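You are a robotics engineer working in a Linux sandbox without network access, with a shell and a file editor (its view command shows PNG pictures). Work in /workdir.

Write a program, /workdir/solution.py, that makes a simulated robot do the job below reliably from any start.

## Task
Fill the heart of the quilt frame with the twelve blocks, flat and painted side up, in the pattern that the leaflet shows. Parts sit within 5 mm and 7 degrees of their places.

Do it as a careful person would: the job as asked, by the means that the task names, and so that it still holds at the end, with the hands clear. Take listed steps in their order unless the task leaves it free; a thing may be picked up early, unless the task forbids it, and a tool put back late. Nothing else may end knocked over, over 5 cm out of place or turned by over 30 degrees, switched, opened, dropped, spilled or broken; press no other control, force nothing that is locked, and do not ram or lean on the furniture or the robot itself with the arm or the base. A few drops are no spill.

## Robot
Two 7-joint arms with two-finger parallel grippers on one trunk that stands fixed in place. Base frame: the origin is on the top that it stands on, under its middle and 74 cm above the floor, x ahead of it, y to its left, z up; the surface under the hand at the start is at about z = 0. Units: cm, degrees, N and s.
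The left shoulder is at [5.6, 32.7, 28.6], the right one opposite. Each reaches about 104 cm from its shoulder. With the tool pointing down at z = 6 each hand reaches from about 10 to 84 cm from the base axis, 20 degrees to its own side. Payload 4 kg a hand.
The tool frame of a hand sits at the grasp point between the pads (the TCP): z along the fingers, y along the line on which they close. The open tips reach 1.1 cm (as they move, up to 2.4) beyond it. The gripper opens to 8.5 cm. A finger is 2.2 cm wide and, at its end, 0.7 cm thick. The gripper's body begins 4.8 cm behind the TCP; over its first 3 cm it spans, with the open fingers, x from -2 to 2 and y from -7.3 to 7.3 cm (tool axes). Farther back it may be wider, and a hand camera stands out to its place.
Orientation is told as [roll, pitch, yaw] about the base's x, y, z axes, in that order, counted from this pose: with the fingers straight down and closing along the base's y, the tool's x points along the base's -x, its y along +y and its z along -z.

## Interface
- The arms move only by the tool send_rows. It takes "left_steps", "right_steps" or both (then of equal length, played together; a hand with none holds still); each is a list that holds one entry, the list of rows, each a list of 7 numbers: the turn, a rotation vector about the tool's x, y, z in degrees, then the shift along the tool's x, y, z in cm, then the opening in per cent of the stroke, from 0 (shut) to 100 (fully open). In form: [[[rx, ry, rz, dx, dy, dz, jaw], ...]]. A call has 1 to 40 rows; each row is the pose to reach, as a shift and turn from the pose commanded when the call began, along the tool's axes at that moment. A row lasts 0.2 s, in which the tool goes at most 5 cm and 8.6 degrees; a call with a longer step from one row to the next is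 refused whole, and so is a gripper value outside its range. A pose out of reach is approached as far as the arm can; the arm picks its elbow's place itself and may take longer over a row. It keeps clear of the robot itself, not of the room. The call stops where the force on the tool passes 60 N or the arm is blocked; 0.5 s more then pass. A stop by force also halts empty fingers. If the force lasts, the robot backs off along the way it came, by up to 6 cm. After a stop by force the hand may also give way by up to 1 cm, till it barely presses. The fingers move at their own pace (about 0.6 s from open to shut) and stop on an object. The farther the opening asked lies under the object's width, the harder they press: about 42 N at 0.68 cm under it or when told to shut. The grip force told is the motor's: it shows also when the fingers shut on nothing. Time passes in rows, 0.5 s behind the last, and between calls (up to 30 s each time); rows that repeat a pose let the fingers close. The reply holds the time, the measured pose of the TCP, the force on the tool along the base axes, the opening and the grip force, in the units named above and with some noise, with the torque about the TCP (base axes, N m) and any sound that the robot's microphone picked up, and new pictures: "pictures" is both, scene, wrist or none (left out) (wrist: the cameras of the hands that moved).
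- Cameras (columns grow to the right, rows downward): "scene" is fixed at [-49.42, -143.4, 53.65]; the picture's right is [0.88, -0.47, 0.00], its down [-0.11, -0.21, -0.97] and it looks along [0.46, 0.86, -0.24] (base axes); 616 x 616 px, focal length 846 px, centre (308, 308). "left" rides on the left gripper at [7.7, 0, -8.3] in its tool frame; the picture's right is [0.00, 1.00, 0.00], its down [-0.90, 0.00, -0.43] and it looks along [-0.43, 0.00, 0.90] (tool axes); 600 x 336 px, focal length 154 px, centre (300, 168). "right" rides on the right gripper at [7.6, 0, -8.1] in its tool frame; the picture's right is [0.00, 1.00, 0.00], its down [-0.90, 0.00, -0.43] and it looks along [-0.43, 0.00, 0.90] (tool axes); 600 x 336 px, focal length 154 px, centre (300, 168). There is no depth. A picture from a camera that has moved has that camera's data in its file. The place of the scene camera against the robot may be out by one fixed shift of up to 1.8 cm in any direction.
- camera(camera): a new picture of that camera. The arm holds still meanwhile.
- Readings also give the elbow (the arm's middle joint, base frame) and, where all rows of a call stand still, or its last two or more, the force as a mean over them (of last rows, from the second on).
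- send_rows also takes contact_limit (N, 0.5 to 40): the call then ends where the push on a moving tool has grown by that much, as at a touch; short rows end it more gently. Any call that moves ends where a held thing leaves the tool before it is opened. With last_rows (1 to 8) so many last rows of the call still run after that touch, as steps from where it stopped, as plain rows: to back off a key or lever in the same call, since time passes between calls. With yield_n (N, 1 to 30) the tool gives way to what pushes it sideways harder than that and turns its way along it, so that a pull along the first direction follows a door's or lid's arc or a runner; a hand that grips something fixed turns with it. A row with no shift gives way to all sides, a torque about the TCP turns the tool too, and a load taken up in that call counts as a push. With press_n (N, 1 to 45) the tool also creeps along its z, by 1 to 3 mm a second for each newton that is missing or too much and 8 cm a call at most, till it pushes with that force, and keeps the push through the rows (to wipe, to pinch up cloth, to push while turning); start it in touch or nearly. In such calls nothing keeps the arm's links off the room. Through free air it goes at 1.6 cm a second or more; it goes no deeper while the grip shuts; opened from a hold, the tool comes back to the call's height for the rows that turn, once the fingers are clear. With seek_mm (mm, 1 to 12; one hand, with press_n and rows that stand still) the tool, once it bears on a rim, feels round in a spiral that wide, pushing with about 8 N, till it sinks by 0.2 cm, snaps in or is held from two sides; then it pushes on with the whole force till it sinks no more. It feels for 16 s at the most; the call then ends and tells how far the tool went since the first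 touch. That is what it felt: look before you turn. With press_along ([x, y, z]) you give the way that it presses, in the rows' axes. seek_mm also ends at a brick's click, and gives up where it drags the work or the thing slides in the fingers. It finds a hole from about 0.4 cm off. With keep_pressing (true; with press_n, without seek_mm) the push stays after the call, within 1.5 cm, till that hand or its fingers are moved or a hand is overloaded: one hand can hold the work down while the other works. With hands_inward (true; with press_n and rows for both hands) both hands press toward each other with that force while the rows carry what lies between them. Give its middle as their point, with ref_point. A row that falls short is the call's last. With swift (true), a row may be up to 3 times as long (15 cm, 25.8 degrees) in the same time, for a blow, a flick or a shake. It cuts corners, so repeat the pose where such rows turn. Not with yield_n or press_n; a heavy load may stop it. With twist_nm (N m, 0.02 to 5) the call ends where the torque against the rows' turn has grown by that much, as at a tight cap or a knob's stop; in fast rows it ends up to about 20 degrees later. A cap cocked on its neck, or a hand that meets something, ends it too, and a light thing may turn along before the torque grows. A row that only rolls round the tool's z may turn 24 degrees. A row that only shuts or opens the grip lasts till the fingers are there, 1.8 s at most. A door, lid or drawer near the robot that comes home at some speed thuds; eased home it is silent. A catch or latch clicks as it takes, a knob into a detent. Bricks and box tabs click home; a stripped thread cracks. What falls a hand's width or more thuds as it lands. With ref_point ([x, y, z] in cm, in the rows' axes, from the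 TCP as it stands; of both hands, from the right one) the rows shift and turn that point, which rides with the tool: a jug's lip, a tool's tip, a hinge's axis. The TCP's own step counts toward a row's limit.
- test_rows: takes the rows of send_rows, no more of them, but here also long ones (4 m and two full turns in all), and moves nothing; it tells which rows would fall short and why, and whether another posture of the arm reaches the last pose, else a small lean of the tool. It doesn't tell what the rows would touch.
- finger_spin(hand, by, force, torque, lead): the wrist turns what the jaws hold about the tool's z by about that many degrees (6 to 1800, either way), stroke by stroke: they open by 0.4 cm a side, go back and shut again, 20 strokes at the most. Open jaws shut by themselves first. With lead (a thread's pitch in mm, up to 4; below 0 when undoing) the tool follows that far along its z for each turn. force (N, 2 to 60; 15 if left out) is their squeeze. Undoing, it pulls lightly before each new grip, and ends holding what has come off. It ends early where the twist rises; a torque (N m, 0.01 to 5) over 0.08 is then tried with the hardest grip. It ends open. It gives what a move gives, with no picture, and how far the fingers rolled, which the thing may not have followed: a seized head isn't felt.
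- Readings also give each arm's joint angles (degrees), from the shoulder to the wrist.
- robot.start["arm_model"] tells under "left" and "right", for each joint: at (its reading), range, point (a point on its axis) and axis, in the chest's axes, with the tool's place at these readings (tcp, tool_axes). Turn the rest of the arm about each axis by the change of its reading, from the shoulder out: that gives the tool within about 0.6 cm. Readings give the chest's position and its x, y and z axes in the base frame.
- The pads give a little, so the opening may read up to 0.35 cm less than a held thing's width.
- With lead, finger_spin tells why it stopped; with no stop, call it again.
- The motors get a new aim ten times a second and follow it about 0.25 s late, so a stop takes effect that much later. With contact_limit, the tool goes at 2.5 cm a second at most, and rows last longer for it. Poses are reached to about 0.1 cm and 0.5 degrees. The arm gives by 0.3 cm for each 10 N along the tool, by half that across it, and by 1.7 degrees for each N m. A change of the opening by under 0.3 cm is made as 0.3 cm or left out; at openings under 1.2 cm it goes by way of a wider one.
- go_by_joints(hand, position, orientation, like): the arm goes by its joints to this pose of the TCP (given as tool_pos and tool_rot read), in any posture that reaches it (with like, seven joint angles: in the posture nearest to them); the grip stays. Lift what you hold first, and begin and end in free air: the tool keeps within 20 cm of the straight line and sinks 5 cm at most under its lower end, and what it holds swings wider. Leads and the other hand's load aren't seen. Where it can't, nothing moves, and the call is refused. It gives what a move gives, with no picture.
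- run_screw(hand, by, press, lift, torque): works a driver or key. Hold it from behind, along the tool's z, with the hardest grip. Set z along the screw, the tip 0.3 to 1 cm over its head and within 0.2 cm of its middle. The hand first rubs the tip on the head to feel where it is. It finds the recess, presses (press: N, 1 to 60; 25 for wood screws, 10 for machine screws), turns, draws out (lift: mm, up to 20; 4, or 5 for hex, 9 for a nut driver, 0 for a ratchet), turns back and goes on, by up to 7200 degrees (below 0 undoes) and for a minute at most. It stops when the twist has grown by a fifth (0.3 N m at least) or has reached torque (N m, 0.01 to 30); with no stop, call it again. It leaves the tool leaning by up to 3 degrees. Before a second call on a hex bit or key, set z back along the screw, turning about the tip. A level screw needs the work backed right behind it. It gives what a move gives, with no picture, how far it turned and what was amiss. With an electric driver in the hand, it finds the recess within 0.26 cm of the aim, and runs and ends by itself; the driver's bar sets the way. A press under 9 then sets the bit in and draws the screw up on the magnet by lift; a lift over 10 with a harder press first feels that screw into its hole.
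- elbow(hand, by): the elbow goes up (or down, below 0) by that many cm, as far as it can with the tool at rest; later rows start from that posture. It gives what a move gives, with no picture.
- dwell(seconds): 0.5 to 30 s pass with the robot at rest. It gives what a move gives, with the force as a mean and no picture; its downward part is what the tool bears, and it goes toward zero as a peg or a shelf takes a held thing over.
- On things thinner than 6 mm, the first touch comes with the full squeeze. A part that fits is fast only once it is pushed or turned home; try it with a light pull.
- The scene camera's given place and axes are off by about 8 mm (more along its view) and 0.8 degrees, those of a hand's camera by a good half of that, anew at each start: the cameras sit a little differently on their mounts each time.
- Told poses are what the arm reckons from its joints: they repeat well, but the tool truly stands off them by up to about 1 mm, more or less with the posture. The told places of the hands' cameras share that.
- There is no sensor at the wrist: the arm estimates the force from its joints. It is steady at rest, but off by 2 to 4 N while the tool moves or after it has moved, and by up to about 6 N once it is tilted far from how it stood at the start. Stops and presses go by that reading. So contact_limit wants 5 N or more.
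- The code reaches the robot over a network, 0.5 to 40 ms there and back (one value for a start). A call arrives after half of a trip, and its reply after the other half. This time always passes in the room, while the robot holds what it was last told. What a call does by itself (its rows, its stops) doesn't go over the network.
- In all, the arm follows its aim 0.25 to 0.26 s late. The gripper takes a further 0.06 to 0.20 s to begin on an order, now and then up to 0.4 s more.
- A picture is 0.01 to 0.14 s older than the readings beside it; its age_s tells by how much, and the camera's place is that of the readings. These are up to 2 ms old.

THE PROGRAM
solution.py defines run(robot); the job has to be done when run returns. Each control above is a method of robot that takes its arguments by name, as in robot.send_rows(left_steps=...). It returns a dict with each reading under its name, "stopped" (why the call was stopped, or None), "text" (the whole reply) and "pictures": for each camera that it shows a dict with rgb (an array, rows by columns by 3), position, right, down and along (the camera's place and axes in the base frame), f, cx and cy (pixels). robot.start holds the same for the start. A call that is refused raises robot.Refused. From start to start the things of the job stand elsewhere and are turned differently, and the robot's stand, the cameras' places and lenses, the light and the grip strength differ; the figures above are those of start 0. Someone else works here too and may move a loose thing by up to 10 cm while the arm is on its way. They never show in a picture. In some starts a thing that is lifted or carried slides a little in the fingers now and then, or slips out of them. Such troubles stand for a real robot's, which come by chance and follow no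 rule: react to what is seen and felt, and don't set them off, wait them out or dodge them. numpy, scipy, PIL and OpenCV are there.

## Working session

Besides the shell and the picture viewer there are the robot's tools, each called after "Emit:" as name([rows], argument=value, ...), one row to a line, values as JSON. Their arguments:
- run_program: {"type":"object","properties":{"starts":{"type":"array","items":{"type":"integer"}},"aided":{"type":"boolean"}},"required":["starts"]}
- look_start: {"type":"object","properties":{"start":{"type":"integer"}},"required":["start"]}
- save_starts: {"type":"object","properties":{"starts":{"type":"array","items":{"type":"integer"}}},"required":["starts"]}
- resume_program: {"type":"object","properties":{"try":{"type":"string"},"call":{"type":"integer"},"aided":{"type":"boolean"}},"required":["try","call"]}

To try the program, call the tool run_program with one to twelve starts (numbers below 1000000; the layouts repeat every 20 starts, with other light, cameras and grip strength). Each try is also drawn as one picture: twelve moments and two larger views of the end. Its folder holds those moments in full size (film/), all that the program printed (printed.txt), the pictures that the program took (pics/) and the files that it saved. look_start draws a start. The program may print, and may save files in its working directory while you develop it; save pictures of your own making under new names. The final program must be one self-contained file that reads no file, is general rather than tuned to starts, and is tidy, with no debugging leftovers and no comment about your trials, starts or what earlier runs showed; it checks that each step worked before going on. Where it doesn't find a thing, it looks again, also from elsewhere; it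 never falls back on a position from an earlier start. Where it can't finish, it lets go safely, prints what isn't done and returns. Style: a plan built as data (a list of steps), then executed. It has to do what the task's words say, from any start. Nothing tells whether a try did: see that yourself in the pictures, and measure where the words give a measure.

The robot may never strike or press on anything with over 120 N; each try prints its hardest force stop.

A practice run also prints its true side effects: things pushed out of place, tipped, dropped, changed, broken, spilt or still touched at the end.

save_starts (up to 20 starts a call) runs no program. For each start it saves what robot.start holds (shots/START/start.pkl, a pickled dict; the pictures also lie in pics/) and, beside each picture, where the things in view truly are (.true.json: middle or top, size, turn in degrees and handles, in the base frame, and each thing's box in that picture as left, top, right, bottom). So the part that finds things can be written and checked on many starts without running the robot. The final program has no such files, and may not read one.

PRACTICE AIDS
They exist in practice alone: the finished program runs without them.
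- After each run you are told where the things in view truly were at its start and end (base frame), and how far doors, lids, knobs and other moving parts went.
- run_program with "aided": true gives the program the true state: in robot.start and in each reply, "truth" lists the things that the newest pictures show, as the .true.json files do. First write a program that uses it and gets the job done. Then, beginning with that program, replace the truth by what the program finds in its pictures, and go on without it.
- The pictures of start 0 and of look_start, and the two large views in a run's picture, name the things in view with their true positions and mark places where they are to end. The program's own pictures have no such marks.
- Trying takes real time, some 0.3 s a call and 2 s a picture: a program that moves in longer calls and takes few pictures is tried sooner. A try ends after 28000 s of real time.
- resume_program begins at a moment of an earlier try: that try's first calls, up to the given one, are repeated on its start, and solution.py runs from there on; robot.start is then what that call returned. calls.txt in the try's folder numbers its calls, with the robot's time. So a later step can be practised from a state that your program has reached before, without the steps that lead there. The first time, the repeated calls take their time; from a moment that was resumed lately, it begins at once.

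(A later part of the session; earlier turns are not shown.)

```bash
cd /workdir && sed -n 420,830p solution.py
```

```text
def trace_edges(view, shape, place, hidden, reach):
    """Look for a shape's edges within reach pixels of where they are expected: the colour inside them ends there."""
    points, normals = [np.zeros((0, 3))], [np.zeros((0, 2))]
    for ends in shape.edges(between(place, view.eye)[:3, 3]):
        first, last = view.pixels(carried(place, ends))
        length = np.linalg.norm(last - first)
        if 7 < length < 1500:
            corner = max(3 / length, 0.35 / np.linalg.norm(ends[1] - ends[0]))
            points.append(ends[0] + np.linspace(corner, 1 - corner, int(length / 3))[:, None] * (ends[1] - ends[0]))
            normals.append(np.tile((last - first) / length @ [[0, 1], [-1, 0]], (len(points[-1]), 1)))
    points, normals = np.concatenate(points), np.concatenate(normals)
    pixels = view.pixels(carried(place, points))
    free = map_coordinates(hidden.astype(np.uint8), pixels.T[::-1], order=0, cval=1) == 0
    points, normals, pixels = points[free], normals[free], pixels[free]
    across = np.arange(-reach - 2.5, reach + 2.6, 0.25)
    spots = (pixels[:, None, None] + across[:, None, None] * normals[:, None, None]
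             + np.array([-1, 0, 1])[:, None] * normals[:, None, None, ::-1] * [1, -1])
    profiles = np.stack([map_coordinates(view.rgb[..., c], [spots[..., 1], spots[..., 0]], order=1, mode="nearest").mean(2)
                         for c in range(3)], -1)
    # The first clear departure from the colour inside counts, measured against the picture's grain and shading.
    inside = profiles[:, :4].mean(1, keepdims=True)
    noise = 9 * np.eye(3) + 4 + 0.001 * inside.transpose(0, 2, 1) @ inside
    departure = np.linalg.norm((profiles - inside) @ np.linalg.cholesky(np.linalg.inv(noise)), axis=-1)
    early, across = departure / (departure + 8), across[2:-2]
    rough = across[np.argmax((early[:, 4:] - early[:, :-4]) * (abs(across) <= reach), 1)]
    rise = (departure[:, 4:] - departure[:, :-4]) * (abs(across) <= reach + 1.25)
    peak = np.argmax(rise * (abs(across - rough[:, None] - 0.25) <= 0.75), 1)
    top = rise[np.arange(len(peak)), peak]
    weight = np.maximum(rise - 0.4 * top[:, None], 0) * (abs(across - across[peak, None]) <= 1.25) + 1e-9
    pixels = pixels + normals * (weight @ across / weight.sum(1))[:, None]
    clear = top > 0.8
    return Edges(view, points[clear], pixels[clear], normals[clear], len(points))


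@dataclass(eq=False)
class Sighting:
    shape: object
    place: np.ndarray
    edges: Edges
    doubt: np.ndarray       # of x, y, z, roll, pitch and yaw, in the thing's axes

    @property
    def grain(self):
        return self.edges.view.grain(self.place[:3, 3])

    def agreement(self, joint=0.0):
        """The share of the edge points in sight that lie where they should, or beyond a dark joint of that width."""
        misses = self.edges.misses(self.place)
        return ((misses < 2) & (misses > -2 - joint / self.grain / EDGE_NOISE)).sum() / max(self.edges.sought, 8)


NEAR, WIDE = (3, 2, 1.5), (9, 6, 3, 1.5)       # the reaches of a fit's rounds


def fit(view, shape, guess, spread, hidden, reaches=NEAR):
    """Move a shape from the guess, by about the spread along and about its axes, till it matches the picture."""
    place = guess
    for reach in reaches:
        edges = trace_edges(view, shape, place, hidden, reach)
        change, doubt = solve(lambda values: edges.misses(guess @ pose(*values)), spread)
        place = guess @ pose(*change)
    return Sighting(shape, place, edges, doubt)


def match_outline(outline, colour):
    """The kind of block of that colour, with x, y and yaw, that is most like a convex outline, and how far it is off."""
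    middle = centre_of(outline)
    extents = ((outline - middle) @ COMPASS.T).max(0)
    best = None
    for kind in (kind for kind in KINDS if kind.colour == colour):
        own = centre_of(kind.outline)
        wanted = ((grown(kind.outline, -0.2) - own) @ COMPASS.T).max(0) + 0.2
        off = extents - np.array([np.roll(wanted, i) for i in range(len(BEARINGS))])
        costs = off.std(1) + 0.4 * abs(off.mean(1))
        yaw = BEARINGS[np.argmin(costs)]
        if best is None or costs.min() < best[0]:
            best = costs.min(), kind, middle - pose(yaw=yaw)[:2, :2] @ own, yaw
    return best


def find_blocks(view, bodies, z=THICK):
    """The blocks whose whole painted face shows at the level z, clear of the bodies."""
    hidden, found = view.hidden(bodies), []
    for colour in ("pink", "red", "teal", "white"):
        patches = cv2.morphologyEx(view.colours[colour].astype(np.uint8), cv2.MORPH_OPEN, np.ones((2, 2), np.uint8))
        for contour in cv2.findContours(patches, cv2.RETR_EXTERNAL, cv2.CHAIN_APPROX_NONE)[0]:
            contour = contour[:, 0]
            if cv2.contourArea(contour) < 35 or hidden[contour[:, 1], contour[:, 0]].mean() > 0.15:
                continue
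            outline = cv2.convexHull(view.ground(contour - 0.5, z).astype(np.float32))[:, 0]
            off, kind, middle, yaw = match_outline(outline, colour)
            grain = view.grain(np.r_[middle, z])
            if grain < 0.36 and off < 0.15 + 0.7 * grain:
                seen = fit(view, kind, pose(*middle, z, yaw=yaw), (0.3, 0.3, 0.02, 0.01, 0.01, 6), hidden, (2.5, 1.5))
                if seen.agreement() > 0.65:
                    found.append(seen)
    return found


def best_match(chart, areas, yaws):
    """Where areas (outlines with weights, later ones on top) fit a map best: the score in cm2, x, y and yaw."""
    half = int(max(np.linalg.norm(outline, axis=1).max() for outline, _ in areas) / CELL) + 2
    best = (-np.inf,)
    for yaw in yaws:
        template = np.zeros((2 * half + 1,) * 2, np.float32)
        for outline, weight in areas:
            corners = outline @ pose(yaw=yaw)[:2, :2].T / CELL + half
            cv2.fillPoly(template, [np.round(corners[:, ::-1] * 16).astype(np.int32)], weight, shift=4)
        scores = cv2.filter2D(chart.astype(np.float32), -1, template, borderType=cv2.BORDER_CONSTANT)
        cell = np.unravel_index(np.argmax(scores), scores.shape)
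        best = max(best, (scores[cell] * CELL ** 2, *MAP[cell], yaw))
    return best


def find_frame(views, bodies):
    """Roughly where the frame lies, by its dark top around the heart; None if the pictures don't show it."""
    chart = np.clip(sum(view.chart("dark", RIM, bodies) for view in views), -1, 1)
    areas = [(grown(BORDER, 1.5), -1), (BORDER, 1), (HEART, -1)]
    _, _, _, yaw = best_match(chart, areas, range(0, 360, 10))
    score, x, y, yaw = best_match(chart, areas, range(yaw - 6, yaw + 7, 2))
    return pose(x, y, yaw=yaw) if score > 250 else None


def find_corner(views):
    """The x and y at which the table ends at the back wall and at the left wall."""
    table = np.any([view.chart("table", 0) > 0.5 for view in views], 0)
    table = cv2.morphologyEx(table.astype(np.uint8), cv2.MORPH_OPEN, np.ones((3, 3), np.uint8))
    corner = []
    for axis, places in enumerate((MAP[:, 0, 0], MAP[0, :, 1])):
        lengths = table.sum(1 - axis) * CELL
        corner.append(places[np.argmax(np.cumsum(np.minimum(lengths / 8, 1) - 0.4))] + CELL / 2)
    return np.array(corner)


SHEET_WIDTH, SHEET_HEIGHT, SHEET_LEAN, SHEET_DEPTH = 42.0, 26.5, 14.0, 19.3


def find_leaflets(views, corner):
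    """The leaflets that stand facing the robot, by the white strips at their feet; each origin is the foot's middle."""
    chart = np.clip(sum(view.chart("paper", 0) for view in views), -1, 1)
    chart *= (MAP[..., 0] > 25) & (MAP[..., 0] < corner[0] - 8) & (MAP[..., 1] < corner[1] - 2)
    half, found = SHEET_WIDTH / 2, []
    areas = [(rectangle(1.6, half + 3), -1), (rectangle(0.8, half) + [0.8, 0], 2)]
    for _ in range(2):
        score, x, y, yaw = best_match(chart, areas, range(-8, 9))
        if score > 50:
            found.append(pose(x, y, yaw=yaw))
            chart *= abs(MAP[..., 1] - y) > half + 6
    return found


def leaflet_corners(foot):
    profile = [(0, 0), (SHEET_LEAN, SHEET_HEIGHT), (SHEET_DEPTH, SHEET_HEIGHT), (SHEET_DEPTH, 0)]
    return carried(foot, np.array([(x, side * SHEET_WIDTH / 2, z) for x, z in profile for side in (-1, 1)]))


def gather(sightings, apart=2.2):
    """The sightings in groups, one for each thing, with the sharpest sighting first."""
    groups = []
    for seen in sorted(sightings, key=lambda seen: seen.grain):
        same = [group for group in groups if (group[0].shape is FRAME) == (seen.shape is FRAME)
                and np.linalg.norm(group[0].place[:2, 3] - seen.place[:2, 3]) < apart]
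        if not same:
            groups.append([seen])
        elif same[0][0].shape is seen.shape:
            same[0].append(seen)
    return groups


def calibrate(camera, groups):
    """Find the camera's error with which its pictures agree on where the things lie; tell how sure that is."""
    groups = [group for group in groups if len(group) > 1 or group[0].shape is FRAME]
    starts, terms = [], []
    for i, group in enumerate(groups):
        x, y, _, _, _, yaw = numbers(group[0].place)
        starts.append(pose(x, y, 0 if group[0].shape is FRAME else THICK, yaw=yaw))
        for seen in group:
            turn = max(seen.shape.turns, key=lambda turn: np.trace(between(starts[i] @ turn, seen.place)))
            terms.append((i, turn, seen.edges))

    def misses(values):
        error = pose(*values[:6])
        places = [start @ pose(x, y, yaw=yaw) for start, (x, y, yaw) in zip(starts, values[6:].reshape(-1, 3))]
        return np.concatenate([np.zeros(0)] + [edges.misses(places[i] @ turn, edges.view.told @ error) for i, turn, edges in terms])

    values, doubt = solve(misses, [1] * 6 + [3, 3, 10] * len(groups))
    camera.error = pose(*values[:6])
    return doubt[:6]


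# ---------------------------------------------------------------- blocks that lie anyhow

STRAY_RANGE = 14    # a block that has fallen or been moved lies this near to where it was


class Relief:
    """Things that lie flat on the table, from above. Each is an outline, a level and the colours of its top and sides."""
    FINE = CELL / 4

    def __init__(self, prisms):
        self.levels, self.tops, self.sides = map(np.array, zip((0.0, "table", "table"), *(entry[1:] for entry in prisms)))
        self.map = np.zeros(np.array(MAP.shape[:2]) * 4, np.uint8)
        for index, (outline, *_) in enumerate(prisms, 1):
            cv2.fillPoly(self.map, [np.round((outline - MAP[0, 0])[:, ::-1] / self.FINE * 16).astype(np.int32)], index, shift=4)

    def thing(self, points):
        cells = np.clip(np.round((points[..., :2] - MAP[0, 0]) / self.FINE).astype(int), 0, np.array(self.map.shape) - 1)
        return self.map[cells[..., 0], cells[..., 1]]

    def level(self, points):
        return self.levels[self.thing(points)]

    def sunk(self, kind, places):
        """How far a block in each pose would have to rise to rest on these things."""
        points = kind.skin @ places[:, :3, :3].transpose(0, 2, 1) + places[:, None, :3, 3]
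        return (self.level(points) - points[..., 2]).max(1)


class Evidence:
    """What a picture shows of wood, of one paint and of sharp edges that the known things don't explain."""

    def __init__(self, view, colour, relief, bodies):
        self.view = view
        pixels = np.stack(np.meshgrid(*map(np.arange, view.rgb.shape[1::-1])), -1)
        ground = view.ground(pixels, 0)
        rate = view.ground(pixels, 1) - ground
        things, self.levels = np.zeros(pixels.shape[:2], int), np.zeros(pixels.shape[:2])
        for z in np.arange(0.05, FLOOR + THICK, 0.1):
            thing = relief.thing(ground + z * rate)
            hit = relief.levels[thing] > z
            things[hit], self.levels[hit] = thing[hit], z
        on_top, visible = relief.levels[things] < self.levels + 0.11, ~view.hidden(bodies)

        shows = {**view.colours, "wood": view.colours["wood"] | view.colours["brown"],
                 "white": view.colours["white"] | view.colours["paper"]}
        expected = np.where(on_top, relief.tops[things], relief.sides[things])
        explained = np.any([shows[name] & (cv2.dilate(np.uint8(expected == name), None) > 0)
                            for name in {*relief.tops, *relief.sides}], 0)
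        self.wood, self.paint = (cv2.GaussianBlur(np.where(shows[name], 1.0 - explained, -0.4 - 0.6 * explained) * visible, (0, 0), 1)
                                 for name in ("wood", colour))

        light = np.log(view.rgb.sum(-1) + 120)
        fine, coarse = (np.hypot(*np.gradient(cv2.GaussianBlur(light, (0, 0), blur))) for blur in (0.8, 2.5))
        known = cv2.morphologyEx(np.uint8(2 * things + on_top), cv2.MORPH_GRADIENT, np.ones((5, 5), np.uint8)) > 0
        lines = np.clip((fine - coarse - 0.004) / 0.02, 0, 1) * (visible & ~known)
        self.lines = cv2.GaussianBlur(lines, (0, 0), 0.8) + cv2.GaussianBlur(lines, (0, 0), 3)

        telling = (np.maximum(self.wood, self.paint) > 0.8) | (shows["wood"] & (self.lines > 0.6))
        self.clues = (ground + rate * (self.levels[..., None] + 1))[telling]

    def shown(self, places, points, normals):
        """For points on a block's faces in each pose: their pixels, and how squarely they face the eye; 0 if hidden."""
        eyes = np.linalg.solve(places, self.view.eye[:, 3:])[:, None, :3, 0]
        facing = np.maximum((unit(eyes - points) * normals).sum(-1), 0)
        points = points @ places[:, :3, :3].transpose(0, 2, 1) + places[:, None, :3, 3]
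        pixels = np.clip(np.round(self.view.pixels(points))[..., ::-1], 0, np.array(self.levels.shape) - 1).astype(int)
        pixels = pixels[..., 0], pixels[..., 1]
        return pixels, facing * (points[..., 2] > self.levels[pixels] - 0.2)

    def support(self, kind, places):
        """For each pose of a block: the area that the picture bears out, the area that it denies, and the edges' length it shows."""
        points, normals, areas = kind.patches
        pixels, facing = self.shown(places, points, normals)
        gains = np.where(normals[:, 2] > 0.5, self.paint[pixels], self.wood[pixels]) * facing * areas
        points, normals, lengths = kind.borders
        pixels, facing = self.shown(places, points, normals)
        return np.maximum(gains, 0).sum(1), np.maximum(-gains, 0).sum(1), ((self.lines[pixels] - 0.2) * facing) @ lengths


def find_stray(kind, spot, views, relief, bodies):
    """Roughly the pose in which a block near the spot best explains the pictures; None if they don't show one."""
    random = np.random.default_rng(0)
    evidence = [Evidence(view, kind.colour, relief, bodies) for view in views]
    clues = np.concatenate([one.clues for one in evidence])
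    clues = clues[np.linalg.norm(clues - spot, axis=1) < STRAY_RANGE]
    if len(clues) < 30:
        return None

    def shaken(places, shift, turn):
        shakes = np.tile(np.eye(4), (len(places), 1, 1))
        shakes[:, :3, :3] = Rotation.from_rotvec(random.normal(0, turn, (len(places), 3)), degrees=True).as_matrix()
        shakes[:, :3, 3] = random.normal(0, shift, (len(places), 3))
        return places @ pose(*kind.middle) @ shakes @ pose(*-kind.middle)

    def support(places):
        return np.mean([one.support(kind, places) for one in evidence], 0)

    def scores(places):
        borne_out, denied, edges = support(places)
        middles = places @ np.r_[kind.middle, 1]
        lofty = np.clip(middles[:, 2] - relief.level(middles) - THICK / 2, 0, 1)
        return borne_out - denied + 0.5 * edges - 3 * np.clip(abs(relief.sunk(kind, places)) - 0.15, 0, 1) - 1.5 * lofty

    attitudes = [pose(), pose(roll=180)] * 2 + [pose(roll=90), pose(roll=-90), pose(pitch=90), pose(pitch=-90)]
    places = shaken(np.array([pose(*clue, yaw=random.uniform(0, 360)) @ attitudes[i % 8] @ pose(*-kind.middle)
                              for i, clue in enumerate(random.choice(clues, 4000))]), 0.8, 10)
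    places[:, 2, 3] += relief.sunk(kind, places)
    values = np.concatenate([scores(some) for some in np.split(places, 10)])
    for count, size in zip(np.geomspace(120, 8, 36).astype(int), np.geomspace(1, 0.15, 36)):
        places, values = places[np.argsort(-values)[:count]], -np.sort(-values)[:count]
        tried = shaken(np.repeat(places, 600 // count, 0), 0.35 * size, 10 * size)
        results = scores(tried).reshape(count, -1)
        better = results.max(1) > values
        places[better] = tried.reshape(count, -1, 4, 4)[np.arange(count), results.argmax(1)][better]
        values = np.maximum(values, results.max(1))
    best = places[np.argmax(values)]
    borne_out, denied, edges = support(best[None])[:, 0]
    return best if borne_out + 0.5 * edges > max(2, 3 * denied) else None


# ---------------------------------------------------------------- the arms

FINGERTIP = 2.35    # beyond the TCP, at the openings used here
SHUT_FINGERTIP = 2.39
JAW = 0.0852        # the opening for each per cent of the stroke
# Balls that cover an arm: (from joint, to joint, share of the way, shift along the first joint's axis, radius).
LINK_BALLS = np.array(
    [(1, 3, 0.0, s, 5.0) for s in (-2.3, 2.3)] + [(1, 3, t, 0, r) for t, r in ((.2, 5.8), (.35, 5.2), (.5, 4.9), (.65, 5.2), (.8, 5.8))]
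    + [(3, 5, 0.0, s, 5.0) for s in (-2.3, 2.3)] + [(3, 5, t, 0, r) for t, r in ((.25, 5.5), (.45, 4.7), (.63, 4.1), (.8, 4.4))]
    + [(5, 6, 0.0, s, 4.1) for s in (-1.8, 1.8)])
# Balls that cover a hand, its camera and its half-open fingers: tool x, y, z and radius.
HAND_BALLS = np.array(
    [(0, 0, -26, 4.5), (0, 0, -22, 4.1), (0, 0, -18, 4.1), (0, 0, -14.5, 4.1), (0, 0, -11, 4.1), (-4, 0, -10, 2.3)]
    + [(x, side * y, z, r) for x, y, z, r in [(8.2, 1.0, -9.7, 2.4), (5.5, 3.0, -15.1, 2.4), (0, 4.2, -7.0, 2.4),
                                              (0, 4.4, -3.5, 2.3), (0, 3.2, -0.6, 1.4), (0, 2.5, 1.3, 1.1)] for side in (-1, 1)])
RADII = np.r_[LINK_BALLS[:, 4], HAND_BALLS[:, 3]]
UPPER_ARM, BEYOND_FOREARM, BUT_FINGERS = slice(7), slice(13, None), slice(-4)


def twists(matrices):
    """The z, y, z Euler angles of rotation matrices, with the middle one positive."""
    m = matrices
    return np.stack([np.arctan2(m[:, 1, 2], m[:, 0, 2]), np.arccos(np.clip(m[:, 2, 2], -1, 1)),
                     np.arctan2(m[:, 2, 1], -m[:, 2, 0])], 1)


class Chain:
    """The kinematics of one arm, for many postures at once."""

    def __init__(self, model, chest):
        self.at = np.array(model["at"], float)
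        self.low, self.high = np.array(model["range"], float).T
        self.points = np.array(model["point"]) + chest
        self.axes = unit(np.array(model["axis"], float))
        self.cross = np.array([np.cross(np.eye(3), axis) for axis in self.axes])
        self.tool = pose(*(np.array(model["tcp"]) + chest))
        self.tool[:3, :3] = Rotation.from_matrix(np.array(model["tool_axes"]).T).as_matrix()
        upright, points, axes = (part[0] for part in self.forward(np.zeros(7)))
        self.upright = upright[:3, :3]
        self.signs = np.sign(axes[:, 1] + axes[:, 2])
        self.shoulder = np.r_[points[0, :2], points[1, 2]]
        self.upper, self.fore, self.hand = np.diff([*points[[1, 3, 5], 2], upright[2, 3]])
        self.column = np.array([(*self.shoulder[:2], z, 5.2) for z in np.linspace(1, self.shoulder[2] - 5, 6)])

    def forward(self, joints):
        """Tool poses, and a point on each joint's axis with that axis."""
        angle = np.radians(np.atleast_2d(joints) - self.at)[:, :, None, None]
        turns = np.eye(3) + np.sin(angle) * self.cross + (1 - np.cos(angle)) * (self.cross @ self.cross)
        moved = np.tile(np.eye(4), (len(angle), 1, 1))
        points, axes = [], []
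        for i in range(7):
            points.append(moved[:, :3, :3] @ self.points[i] + moved[:, :3, 3])
            axes.append(moved[:, :3, :3] @ self.axes[i])
            moved[:, :3, :3] = moved[:, :3, :3] @ turns[:, i]
            moved[:, :3, 3] = points[-1] - moved[:, :3, :3] @ self.points[i]
        return moved @ self.tool, np.stack(points, 1), np.stack(axes, 1)

    def follow(self, joints, goals):
        """The nearest postures that reach the goals, as rows would find them, and which of them do."""
        joints = np.array(joints, float, ndmin=2)
        for _ in range(5):
            tools, points, axes = self.forward(joints)
            miss = np.c_[goals[..., :3, 3] - tools[:, :3, 3],
                         15 * np.cross(tools[:, :3, :3], goals[..., :3, :3], axis=-2).sum(2)]
            rates = np.concatenate([np.cross(axes, tools[:, None, :3, 3] - points), 30 * axes], 2)
            step = rates @ np.linalg.solve(rates.transpose(0, 2, 1) @ rates + 0.05 * np.eye(6), miss[:, :, None])
            joints += np.clip(np.degrees(step[:, :, 0]), -20, 20)
        return joints, np.linalg.norm(miss, axis=1) < 0.05

    def postures(self, goals, swivels=range(-90, 91, 15)):
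        """Postures for each goal, with the elbow swung to either side: the goals' indices and the joints."""
        goals = np.reshape(goals, (-1, 4, 4))
        wrist = goals[:, :3, 3] - self.hand * goals[:, :3, 2] - self.shoulder
        cosine = ((wrist ** 2).sum(1) - self.upper ** 2 - self.fore ** 2) / (2 * self.upper * self.fore)
        which = np.repeat(np.flatnonzero(abs(cosine) < 0.97), len(swivels))
        swivel = np.radians(np.resize(swivels, len(which)))[:, None]
        bend, ahead = np.arccos(cosine[which])[:, None], unit(wrist[which])
        aside = unit(np.cross([0, 0, 1], ahead))
        hinge = np.cos(swivel) * aside + np.sin(swivel) * np.cross(ahead, aside)
        rise = np.arctan2(self.fore * np.sin(bend), self.upper + self.fore * np.cos(bend))
        links = [np.cos(a) * ahead + np.sin(a) * np.cross(ahead, hinge) for a in (rise, rise - bend)]
        upper, fore = (np.stack([np.cross(hinge, link), hinge, link], 2) for link in links)
        angles = np.degrees(np.c_[twists(upper), bend, twists(fore.transpose(0, 2, 1) @ goals[which, :3, :3] @ self.upright.T)])
        angles = np.r_[angles, angles * [1, -1, 1, 1, 1, 1, 1] + [180, 0, 180, 0, 0, 0, 0]]
        which, joints = np.tile(which, 2), (angles * self.signs + 180) % 360 - 180
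        keep = self.slack(joints) > 0
        joints, reached = self.follow(joints[keep], goals[which[keep]])
        reached &= self.slack(joints) > 3
        return which[keep][reached], joints[reached]

    def slack(self, joints):
        """How far the postures are from the nearest joint limit."""
        return np.minimum(joints - self.low, self.high - joints).min(-1)

    def balls(self, joints):
        """The centres of the balls that cover the arm in each posture, and the tool's poses."""
        tools, points, axes = self.forward(joints)
        first, second = LINK_BALLS[:, :2].T.astype(int)
        share, shift = LINK_BALLS[:, 2:3], LINK_BALLS[:, 3:4]
        links = points[:, first] * (1 - share) + points[:, second] * share + axes[:, first] * shift
```

```bash
cd /workdir && sed -n 830,1280p solution.py
```

```text
        links = points[:, first] * (1 - share) + points[:, second] * share + axes[:, first] * shift
        hand = HAND_BALLS[:, :3] @ tools[:, :3, :3].transpose(0, 2, 1) + tools[:, None, :3, 3]
        return np.concatenate([links, hand], 1), tools


def box_distance(points, middle, half):
    beyond = abs(points - middle) - half
    return np.linalg.norm(np.maximum(beyond, 0), axis=-1) + np.minimum(beyond.max(-1), 0)


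def ball_distance(centres, balls):
    """From each centre to the nearest surface of the balls (x, y, z, radius)."""
    return (cdist(centres.reshape(-1, 3), balls[:, :3]) - balls[:, 3]).min(1).reshape(centres.shape[:-1])


class Room:
    """The things that the arms have to keep clear of, as the pictures show them."""
    # The rail on the left wall and its two pegs, as boxes (middle, half sizes) from the table's corner.
    RAIL = [((-50, -1, 46), (31, 1, 4.3)), ((-28.6, -5, 46.3), (1.4, 5.5, 1.3)), ((-70.8, -5, 46.3), (1.8, 6, 1.5))]
    MAST_FOOT = ((-1, 0, 5), (9.5, 4.6, 5.5))
    MAST = np.array([(-0.33 * up, 0, 10 + up, 3.0) for up in range(0, 80, 4)])
    BEHIND = -18        # nothing is known of the room behind this x
    TABLE_DEPTH = 78    # from the back wall, but for a margin
    CLUTTER = 2.6       # no loose thing on the table is higher

    def __init__(self):
        self.corner, self.leaflets, self.frame = None, [], None
        self.doubt = 1.0

    def bodies(self):
        """The convex things that can hide a block."""
        frame = [] if self.frame is None else [carried(self.frame, FRAME.corners)]
        return frame + [leaflet_corners(foot) for foot in self.leaflets]

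    def distance(self, points):
        """To the walls, the rail, the leaflets and the robot's mast."""
        distances = [(self.corner - points[..., :2]).min(-1), points[..., 0] - self.BEHIND]
        distances += [box_distance(points - np.r_[self.corner, 0], *box) for box in self.RAIL]
        for foot in self.leaflets:
            x, y, z = np.moveaxis(carried(np.linalg.inv(foot), points), -1, 0)
            face = (z * SHEET_LEAN - x * SHEET_HEIGHT) / np.hypot(SHEET_LEAN, SHEET_HEIGHT)
            beyond = np.stack([np.max([face, z - SHEET_HEIGHT, x - SHEET_DEPTH], 0), abs(y) - SHEET_WIDTH / 2], -1)
            distances.append(np.linalg.norm(np.maximum(beyond, 0), axis=-1) + np.minimum(beyond.max(-1), 0))
        return np.min([np.min(distances, 0) - self.doubt, box_distance(points, *self.MAST_FOOT),
                       ball_distance(points, self.MAST)], 0)

    def on_table(self, points):
        beyond = points[..., :2] - self.corner
        return (beyond[..., 0] > -self.TABLE_DEPTH) & (beyond.max(-1) < 0)

    def height(self, points):
        """Over the things that lie on the table."""
        height = points[..., 2] - self.CLUTTER
        if self.frame is None:
            return height
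        return np.minimum(height, box_distance(carried(np.linalg.inv(self.frame), points), 0, [*BORDER[2], RIM]))


MARGIN = 2.0        # to everything, on the way
CRUISE = 5.1        # the hand and its load stay above this level on the way
EFFORT = np.array([1, 1, 0.7, 0.8, 0.4, 0.5, 0.25])
# Detours are sought by shifting the tool and by nudging the joints.
SHIFTS = np.array(list(itertools.product((-6, 0, 6), (-6, 0, 6), (0, 3, 9))))
NUDGES = np.random.default_rng(0).normal(size=(130, 7)) * [35, 16, 35, 14, 0, 0, 0]


def effort(first, second):
    return np.linalg.norm((first - second) * EFFORT, axis=-1)


def swung(joints):
    """How far the elbow is swung to the side."""
    return np.minimum(abs(joints[:, 2]), 180 - abs(joints[:, 2])) * abs(np.sin(np.radians(joints[:, 1])))


def ends_of(tools, load):
    """The corners of the fingertips and of the block between them, for each pose of the tool."""
    ends = raised(rectangle(1.1, 3.2), FINGERTIP)
    if load:
        ends = np.r_[ends, carried(load.block(np.eye(4)), load.kind.corners)]
    return ends @ tools[:, :3, :3].transpose(0, 2, 1) + tools[:, None, :3, 3]


class Arm:
    """One arm with its hand and camera: where it may go, and the calls that take it there.

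    One arm works at a time; the other waits in its home posture.
    """

    def __init__(self, robot, side, room):
        self.robot, self.side, self.room = robot, side, room
        self.chain = Chain(robot.start["arm_model"][side], np.array(robot.start["chest position"]))
        self.other = None
        self.load = None        # the grip on the block in the fingers
        self.jaw = 100.0
        self.note(robot.start)
        self.aim = self.tool    # the pose last commanded
        self.home = self.joints
        self.camera = Camera(between(self.tool, told_place(robot.start["pictures"][side])))
        self.first_view = View(robot.start["pictures"][side], self.camera, self.opening)
        self.stops = self.postures_over(range(12, 60, 10), range(-72, 80, 12), (13, 25))

    # -------- planning

    def postures_over(self, *grid):
        return self.chain.postures([pose(*spot) @ DOWN for spot in itertools.product(*grid)], range(-75, 76, 25))[1]

    def body(self, joints):
        """Balls (x, y, z, radius) that cover the arm and its column in that posture."""
        return np.r_[self.chain.column, np.c_[self.chain.balls(joints)[0][0], RADII]]

    def clearance(self, joints, others, load=None):
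        """For each posture: the least gap to the room and the other balls, and the lowest level of fingers and load."""
        centres, tools = self.chain.balls(joints)
        gaps = np.minimum(self.room.distance(centres), ball_distance(centres, others) - 1) - RADII
        gaps[:, BUT_FINGERS] = np.minimum(gaps, self.room.height(centres) - RADII)[:, BUT_FINGERS]
        hand = centres[:, BEYOND_FOREARM]
        to_upper_arm = (np.linalg.norm(hand[:, :, None] - centres[:, None, UPPER_ARM], axis=-1) - RADII[UPPER_ARM]).min(2)
        own = np.minimum(ball_distance(hand, self.chain.column), to_upper_arm) - RADII[BEYOND_FOREARM]
        ends = ends_of(tools, load)
        beside = np.minimum(self.room.distance(ends), ball_distance(ends, np.r_[others, self.chain.column]))
        return np.c_[gaps, own, beside].min(1), ends[..., 2].min(1)

    def passable(self, firsts, lasts, others, load=None, ends=None):
        """Whether the joints can go straight from the first postures to the last; near the way's ends, less room will do."""
        firsts, lasts = np.broadcast_arrays(np.atleast_2d(firsts), lasts)
        counts = (effort(firsts, lasts) / 2).astype(int) + 2
        joints = np.concatenate([np.linspace(a, b, n) for a, b, n in zip(firsts, lasts, counts)])
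        gaps, levels = self.clearance(joints, others, load)
        least_gap, least_level = MARGIN, CRUISE
        if ends is not None:
            end_gaps, end_levels = self.clearance(ends, others, load)
            least_gap = np.minimum(MARGIN, (end_gaps + 0.03 * effort(joints[:, None], ends)).min(1))
            least_level = min(CRUISE, end_levels.min() - 0.1)
        return np.logical_and.reduceat((gaps > least_gap - 0.2) & (levels > least_level), np.cumsum(counts) - counts)

    def attainable(self, joints):
        """Leave out postures that take a joint nearly all round, or the upper arm through the vertical where that is blocked."""
        upright = self.chain.shoulder + np.outer(np.arange(0, self.chain.upper, 3), [0, 0, 1])
        blocked = self.room.distance(upright).min() < RADII[UPPER_ARM].max() + 1 + MARGIN
        return (abs(joints - self.home)[:, [0, 2]].max(1) < 200) & ~(blocked & (joints[:, 1] * self.joints[1] < 0))

    def working_postures(self):
        low = self.stops[(swung(self.stops) < 30) & (self.chain.forward(self.stops)[0][:, 2, 3] < 15) & self.attainable(self.stops)]
        return low[self.clearance(low, self.other.chain.column)[0] > MARGIN]

    def choose_home(self):
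        """Choose a posture that is little in the other arm's way, and from which this one gets to its work easily."""
        others = self.other.body(self.other.joints)
        y = self.chain.shoulder[1]
        homes = self.postures_over(range(4, 50, 9), y + np.sign(y) * np.arange(-12, 40, 10), (28, 42, 56))
        homes[:, 6] = self.joints[6]
        gap = self.clearance(homes, others)[0]
        homes, gap = (values[(gap > MARGIN) & self.attainable(homes)] for values in (homes, gap))
        needed = self.other.chain.balls(self.other.working_postures())[0][:, ::2]
        crowding = [np.clip(8 - (ball_distance(needed, self.body(home)) - RADII[::2]).min(1), 0, 8).mean() for home in homes]
        costs = 300 * np.array(crowding) + 0.4 * effort(homes, self.joints) + 0.5 * swung(homes) + 8 * np.maximum(5 - gap, 0)
        costs += np.maximum(25 - self.chain.slack(homes), 0)
        best, working = np.argsort(costs)[:40], self.working_postures()
        for i in best:
            nearest = working[np.argsort(effort(working, homes[i]))[:12]]
            costs[i] -= 120 * np.sqrt(self.passable(homes[i], nearest, self.other.chain.column).mean())
        self.home = next((home for home in homes[np.argsort(costs)[:8]] if self.route(self.joints, home, others)), self.joints)

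    def options(self, goals, *onward):
        """The postures at the goals from which rows get on to the onward poses: each one's goal, joints and cost."""
        others = self.other.body(self.other.home)
        which, joints = self.chain.postures(goals)
        gap, slack, later = self.clearance(joints, others)[0], self.chain.slack(joints), joints
        for poses in onward:
            later, reached = self.chain.follow(later, np.reshape(poses, (-1, 4, 4))[which])
            gap = np.where(reached, np.minimum(gap, self.clearance(later, others)[0]), -1)
            slack = np.minimum(slack, self.chain.slack(later))
        cost = 14 * np.maximum(3.5 - gap, 0) ** 2 + 0.4 * np.maximum(18 - slack, 0) ** 2 + 0.3 * swung(joints)
        good = (gap > 0.6) & (slack > 5) & self.attainable(joints)
        return which[good], joints[good], cost[good]

    def route(self, start, goal, others, load=None):
        """Postures between which the joints can go straight from the start to the goal, or None."""
        def passable(firsts, lasts):
            return self.passable(firsts, lasts, others, load, np.array([start, goal]))

        def first_passable(ways):
            ways = ways[np.argsort(effort(ways[:, 1:], ways[:, :-1]).sum(1))[:200]]
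            for some in np.split(ways, range(20, len(ways), 20)):
                for leg in range(ways.shape[1] - 1):
                    some = some[passable(some[:, leg], some[:, leg + 1])] if len(some) else some
                if len(some):
                    return list(some[0, 1:])
            return None

        def free_stops(near, count):
            tool = self.chain.forward(near)[0][0]
            nudged = near + NUDGES
            moved = np.tile(tool, (len(nudged), 1, 1))
            moved[:, :3, 3] = self.chain.forward(nudged)[0][:, :3, 3]
            moved[:len(SHIFTS), :3, 3], nudged[:len(SHIFTS)] = tool[:3, 3] + SHIFTS, near
            beside, reached = self.chain.follow(nudged, moved)
            stops = np.r_[beside[reached], np.c_[self.stops[:, :6], np.full(len(self.stops), near[6])]]
            stops = stops[np.argsort(effort(stops, near))[:4 * count]]
            return stops[(self.clearance(stops, others, load)[0] > MARGIN) & (self.chain.slack(stops) > 3)][:count]

        def length(way):
            return effort(np.array([start, *way[:-1]]), way).sum()

        if self.clearance(goal, others, load)[0][0] < 0.3:
            return None
        if passable(start, goal)[0]:
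            return [goal]
        outs, middles, ins = (free_stops(near, 120) for near in (start, (start + goal) / 2, goal))
        ways = [first_passable(np.array([(start, stop, goal) for stop in np.r_[outs, middles, ins]]).reshape(-1, 3, 7))]
        if len(outs) and len(ins) and not (ways[0] and length(ways[0]) < 1.3 * effort(start, goal) + 20):
            pairs = itertools.product(outs[passable(start, outs)], ins[passable(goal, ins)])
            ways.append(first_passable(np.array([(start, *pair, goal) for pair in pairs]).reshape(-1, 4, 7)))
        return min((way for way in ways if way), key=length, default=None)

    def legs(self, start, goal):
        """The straight way of the joints between two postures, in parts along which the tool goes nearly straight too."""
        path = self.chain.forward(np.linspace(start, goal, 13))[0][:, :3, 3]
        bulge = np.linalg.norm(path - np.linspace(path[0], path[-1], 13), axis=1).max()
        if bulge < 12 and path[:, 2].min() > path[[0, -1], 2].min() - 3:
            return [goal]
        return self.legs(start, (start + goal) / 2) + self.legs((start + goal) / 2, goal)

    def reaches(self, goal):
        """Whether rows can take the tool to a goal nearby."""
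        joints, reached = self.chain.follow(self.joints, goal)
        return reached[0] and self.chain.slack(joints)[0] > 1 and self.clearance(joints, self.other.body(self.other.joints))[0][0] > -0.5

    # -------- moving

    def note(self, reply):
        self.joints = np.array(reply[f"{self.side}_joint angles"], float)
        self.tool = pose(*reply[f"{self.side}_tool_pos"], *reply[f"{self.side}_tool_rot"]) @ DOWN
        self.opening = reply[f"{self.side}_gripper_width"]

    def look(self):
        view = View(self.robot.camera(camera=self.side)["pictures"][self.side], self.camera, self.opening)
        self.tool = view.tool
        return view

    def order(self, goal, control, arguments):
        """Call a control that takes the tool to the goal; tell why it stopped early, or None.

        The robot may report a lost block only in the call after the one whose readings showed it; that call is made again.
        """
        for _ in range(2):
            try:
                reply = control(**arguments())
            except self.robot.Refused as refusal:
                raise NoWay(f"the {self.side} arm refuses a move: {refusal}") from None
            self.note(reply)
            stopped = reply["stopped"]
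            self.aim = self.tool if stopped else goal
            if self.load and self.opening < self.load.width - 0.45:
                lost, self.load = self.load, None
                raise Slipped(lost.kind, lost.block(self.tool)[:2, 3])
            if not (stopped and "left the tool" in stopped):
                break
        return stopped

    def go_home(self):
        if effort(self.joints, self.home) > 12:
            self.go(self.home)

    def travel(self, goal):
        """Go to a posture through free air, once the other arm is out of the way."""
        self.other.go_home()
        self.go(goal)

    def go(self, goal):
        self.rise()
        way = self.route(self.joints, goal, self.other.body(self.other.joints), self.load)
        if not way:
            raise NoWay(f"the {self.side} arm finds no free way")
        for joints in [joints for leg in zip([self.joints, *way], way) for joints in self.legs(*leg)]:
            self.swing(joints)

    def swing(self, goal, halvings=3):
        """Go straight by the joints; in parts, where the robot refuses the whole."""
        aim = self.chain.forward(goal)[0][0]
        place = numbers(aim @ DOWN).tolist()
        arguments = dict(hand=self.side, position=place[:3], orientation=place[3:], like=goal.tolist())
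        try:
            if stopped := self.order(aim, self.robot.go_by_joints, lambda: arguments):
                raise Trouble(stopped)
        except NoWay:
            if not halvings:
                raise
            for part in ((self.joints + goal) / 2, goal):
                self.swing(part, halvings - 1)

    def rise(self, spare=0.6):
        """Lift the fingers and their load to where they pass over everything on the table."""
        lack = CRUISE + spare - ends_of(self.aim[None], self.load)[..., 2].min()
        if lack > 0.5 and (stopped := self.steer(lifted(self.aim, lack), step=1.5)):
            raise Trouble(stopped)

    def steer(self, *goals, step=2.0, rest=0, **limits):
        """Take the tool along straight lines through the goals; tell why it stopped early, or None."""
        def arguments():
            rows = [np.zeros(6)]
            for goal in goals:
                move = between(self.aim, goal)
                row = np.r_[Rotation.from_matrix(move[:3, :3]).as_rotvec(degrees=True), move[:3, 3]]
                count = int(max(np.linalg.norm((row - rows[-1])[:3]) / 5, np.linalg.norm((row - rows[-1])[3:]) / step)) + 1
                rows += list(np.linspace(rows[-1], row, count + 1)[1:])
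            return {f"{self.side}_steps": [[[*row.tolist(), self.jaw] for row in rows[1:] + rows[-1:] * rest]], **limits}

        return self.order(goals[-1], self.robot.send_rows, arguments)

    def set_opening(self, opening):
        """Open or shut the fingers where the hand stands."""
        jaw = float(np.clip(opening / JAW, 0, 100))
        if jaw != self.jaw:
            self.jaw = jaw
            self.steer(self.aim, rest=3)


# ---------------------------------------------------------------- how to take a block and where to let it go

BITE = 0.55         # the fingers take only the top of a block, so that they stay above its neighbours in the frame
SPARE = 1.4         # the fingers open this much wider than a block
TILTS = {0: 0, 10: 20, -10: 28, 20: 50, -20: 85, 30: 120, -30: 220, 42: 260}     # the hand's lean and its cost
LAYING_TILTS = (0, 10, -10, 20, -20, 30)


@dataclass(eq=False)
class Grip:
    kind: Kind
    place: np.ndarray       # of the tool, in the block's axes
    width: float
    cost: float

    def block(self, tool):
        return tool @ np.linalg.inv(self.place)

    def low(self, block):
        return block @ self.place

    def high(self, block):
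        return lifted(block @ self.place, max(CRUISE + 0.6 - self.kind.lowest(block), 3))

    @property
    def bite(self):
        """How far the fingertips reach under the painted face."""
        return -carried(self.place, raised(rectangle(1.1, 1), FINGERTIP))[:, 2].min()

    def fits(self, block, relief):
        """Whether the open fingers stay above the things beside the block."""
        across = self.width / 2 + np.linspace(0.1, SPARE / 2 + 0.9, 5)
        tips = carried(self.low(block), np.array(list(itertools.product(
            np.linspace(-1.1, 1.1, 6), np.r_[across, -across], (FINGERTIP, FINGERTIP - 1.5)))))
        return (tips[:, 2] > relief.level(tips) + 0.05).all()


def grips_of(kind, tilts=TILTS):
    """The ways to take a flat block across its width, with the hand leaning along its length."""
    grips = []
    shifts = (0, -2, 2) if np.sort(abs(kind.outline[:, 0]))[0] > 3.2 else (0,)
    for yaw, shift, tilt in itertools.product(range(0, 360, 90 if len(kind.turns) == 4 else 180), shifts, tilts):
        side = 1 if tilt >= 0 else -1
        lowest_corner = pose(yaw=yaw) @ pose(shift + side * 1.1 * np.exp(-abs(tilt) / 20), 0, -BITE, pitch=tilt)
        grips.append(Grip(kind, lowest_corner @ pose(-side * 1.1, 0, FINGERTIP) @ DOWN, kind.width, TILTS[tilt] + 15 * abs(shift)))
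    return grips


def any_grips_of(kind, block, relief):
    """The ways to take a block by any two opposite faces, however it lies."""
    pairs = [(np.eye(4), kind.width), (pose(roll=90), THICK)] + [(pose(yaw=90), kind.width)] * (len(kind.turns) == 4)
    grips = []
    for (axes, width), pitch, yaw in itertools.product(pairs, range(0, 360, 15), (0, 180)):
        towards = pose(z=-THICK / 2) @ axes @ pose(pitch=pitch) @ pose(yaw=yaw)
        surface = 1 / abs(towards[:3, 2] / [abs(kind.outline[:, 0]).min(), kind.width / 2, THICK / 2]).max()
        lean = slope(block @ towards)
        if lean < 70 and surface < 2.4:
            deepest_first = (Grip(kind, towards @ pose(z=surface - depth + FINGERTIP) @ DOWN, width, 0.03 * lean ** 2 + cost)
                             for depth, cost in ((1.0, 0), (0.7, 20), (0.45, 60)))
            grips += itertools.islice((grip for grip in deepest_first if grip.fits(block, relief)), 1)
    return grips


def attitudes_of(kind):
    """The ways to let a block go on the table. Each costs the more, the less likely the block then comes to lie flat.

    From an edge of its underside it falls flat, or, tilted past its balance, on its side; from a tip it falls anyhow.
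    """
    attitudes = [(pose(), 0), (pose(roll=180), 2500)]
    for angle, cost in ((25, 200), (45, 700), (65, 750), (92, 950), (105, 1100)):
        attitudes += [(pose(pitch=angle), cost), (pose(pitch=-angle), cost)]
    for start, end in sides_of(kind.outline):
        turn = pose(yaw=np.degrees(np.arctan2(*(end - start)[1::-1])))
        along, inward, _ = (kind.middle - start) @ turn[:3, :3]
        if 0.5 < along < np.linalg.norm(end - start) - 0.5:
            balance = np.degrees(np.arctan2(inward, THICK / 2))
            costs = {20: 50, balance - 16: 200, balance - 7: 300, 90: 900, 172 - balance: 1200}
            attitudes += [(pose(roll=angle) @ turn.T, cost) for angle, cost in costs.items()]
    return [(lifted(lean, -kind.lowest(lean)), cost) for lean, cost in attitudes]


@dataclass(eq=False)
class Move:
    """One arm takes a block with one grip, from a posture over it to a posture over the target."""
    arm: Arm
    grip: Grip
    target: np.ndarray
    over_source: np.ndarray
    over_target: np.ndarray
    cost: float

    def has_way(self):
        arm, others = self.arm, self.arm.other.body(self.arm.other.home)
        return arm.route(arm.joints, self.over_source, others) and arm.route(self.over_source, self.over_target, others, self.grip)


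def moves_of(arms, grips, source, targets, extra_costs=None):
    """The ways to bring a block from the source to one of the targets with one of the grips, the easiest first."""
    moves = []
    for arm in arms:
        taken, over_source, source_cost = arm.options([g.high(source) for g in grips], [g.low(source) for g in grips])
        source_cost = source_cost + 0.15 * effort(over_source, arm.joints)
        pairs = [(i, j) for i in np.unique(taken) for j, target in enumerate(targets) if slope(grips[i].low(target) @ DOWN) < 65]
        left, over_target, target_cost = arm.options([grips[i].high(targets[j]) for i, j in pairs], [grips[i].low(targets[j]) for i, j in pairs])
        for pair in np.unique(left):
            i, j = pairs[pair]
            firsts, lasts = over_source[taken == i], over_target[left == pair]
            costs = source_cost[taken == i, None] + target_cost[left == pair] + 0.5 * effort(firsts[:, None], lasts)
            a, b = np.unravel_index(np.argmin(costs), costs.shape)
            cost = costs[a, b] + grips[i].cost + (extra_costs[j] if extra_costs else 0)
            moves.append(Move(arm, grips[i], targets[j], firsts[a], lasts[b], cost))
    return sorted(moves, key=lambda move: move.cost)


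def touching(point, tool):
    """The pose, turned like the tool, in which the shut fingertips rest on a level face around the point."""
    tips = raised(rectangle(1.1, 0.7), SHUT_FINGERTIP) @ tool[:3, :3].T
    bearing = np.average(tips, 0, np.exp((tips[:, 2].min() - tips[:, 2]) / 0.1))
    return pose(*(point - [*bearing[:2], tips[:, 2].min()] - tool[:3, 3])) @ tool


def way_in(slot, laid, eagerness):
    """Two places in the frame: where a block sinks clear of the laid blocks, and where it then sinks clear of the rim.

    The laid blocks stand higher than the rim, so between the two the block can push them aside. With more eagerness
    it keeps farther from both.
    """
    shifts = np.stack(np.meshgrid(*[np.linspace(-0.9, 0.9, 91)] * 2), -1).reshape(-1, 2)
    off, outline = np.linalg.norm(shifts, axis=1), slot.kind.lying(slot.place)
    to_blocks, to_rim = (np.min([separation(outline, other, shifts) for other in others] + [np.ones(len(shifts))], 0)
                         for others in (laid, sides_of(HEART)[..., :2]))
    first = np.minimum(to_blocks, 0.45 * eagerness) - 0.2 * off
```

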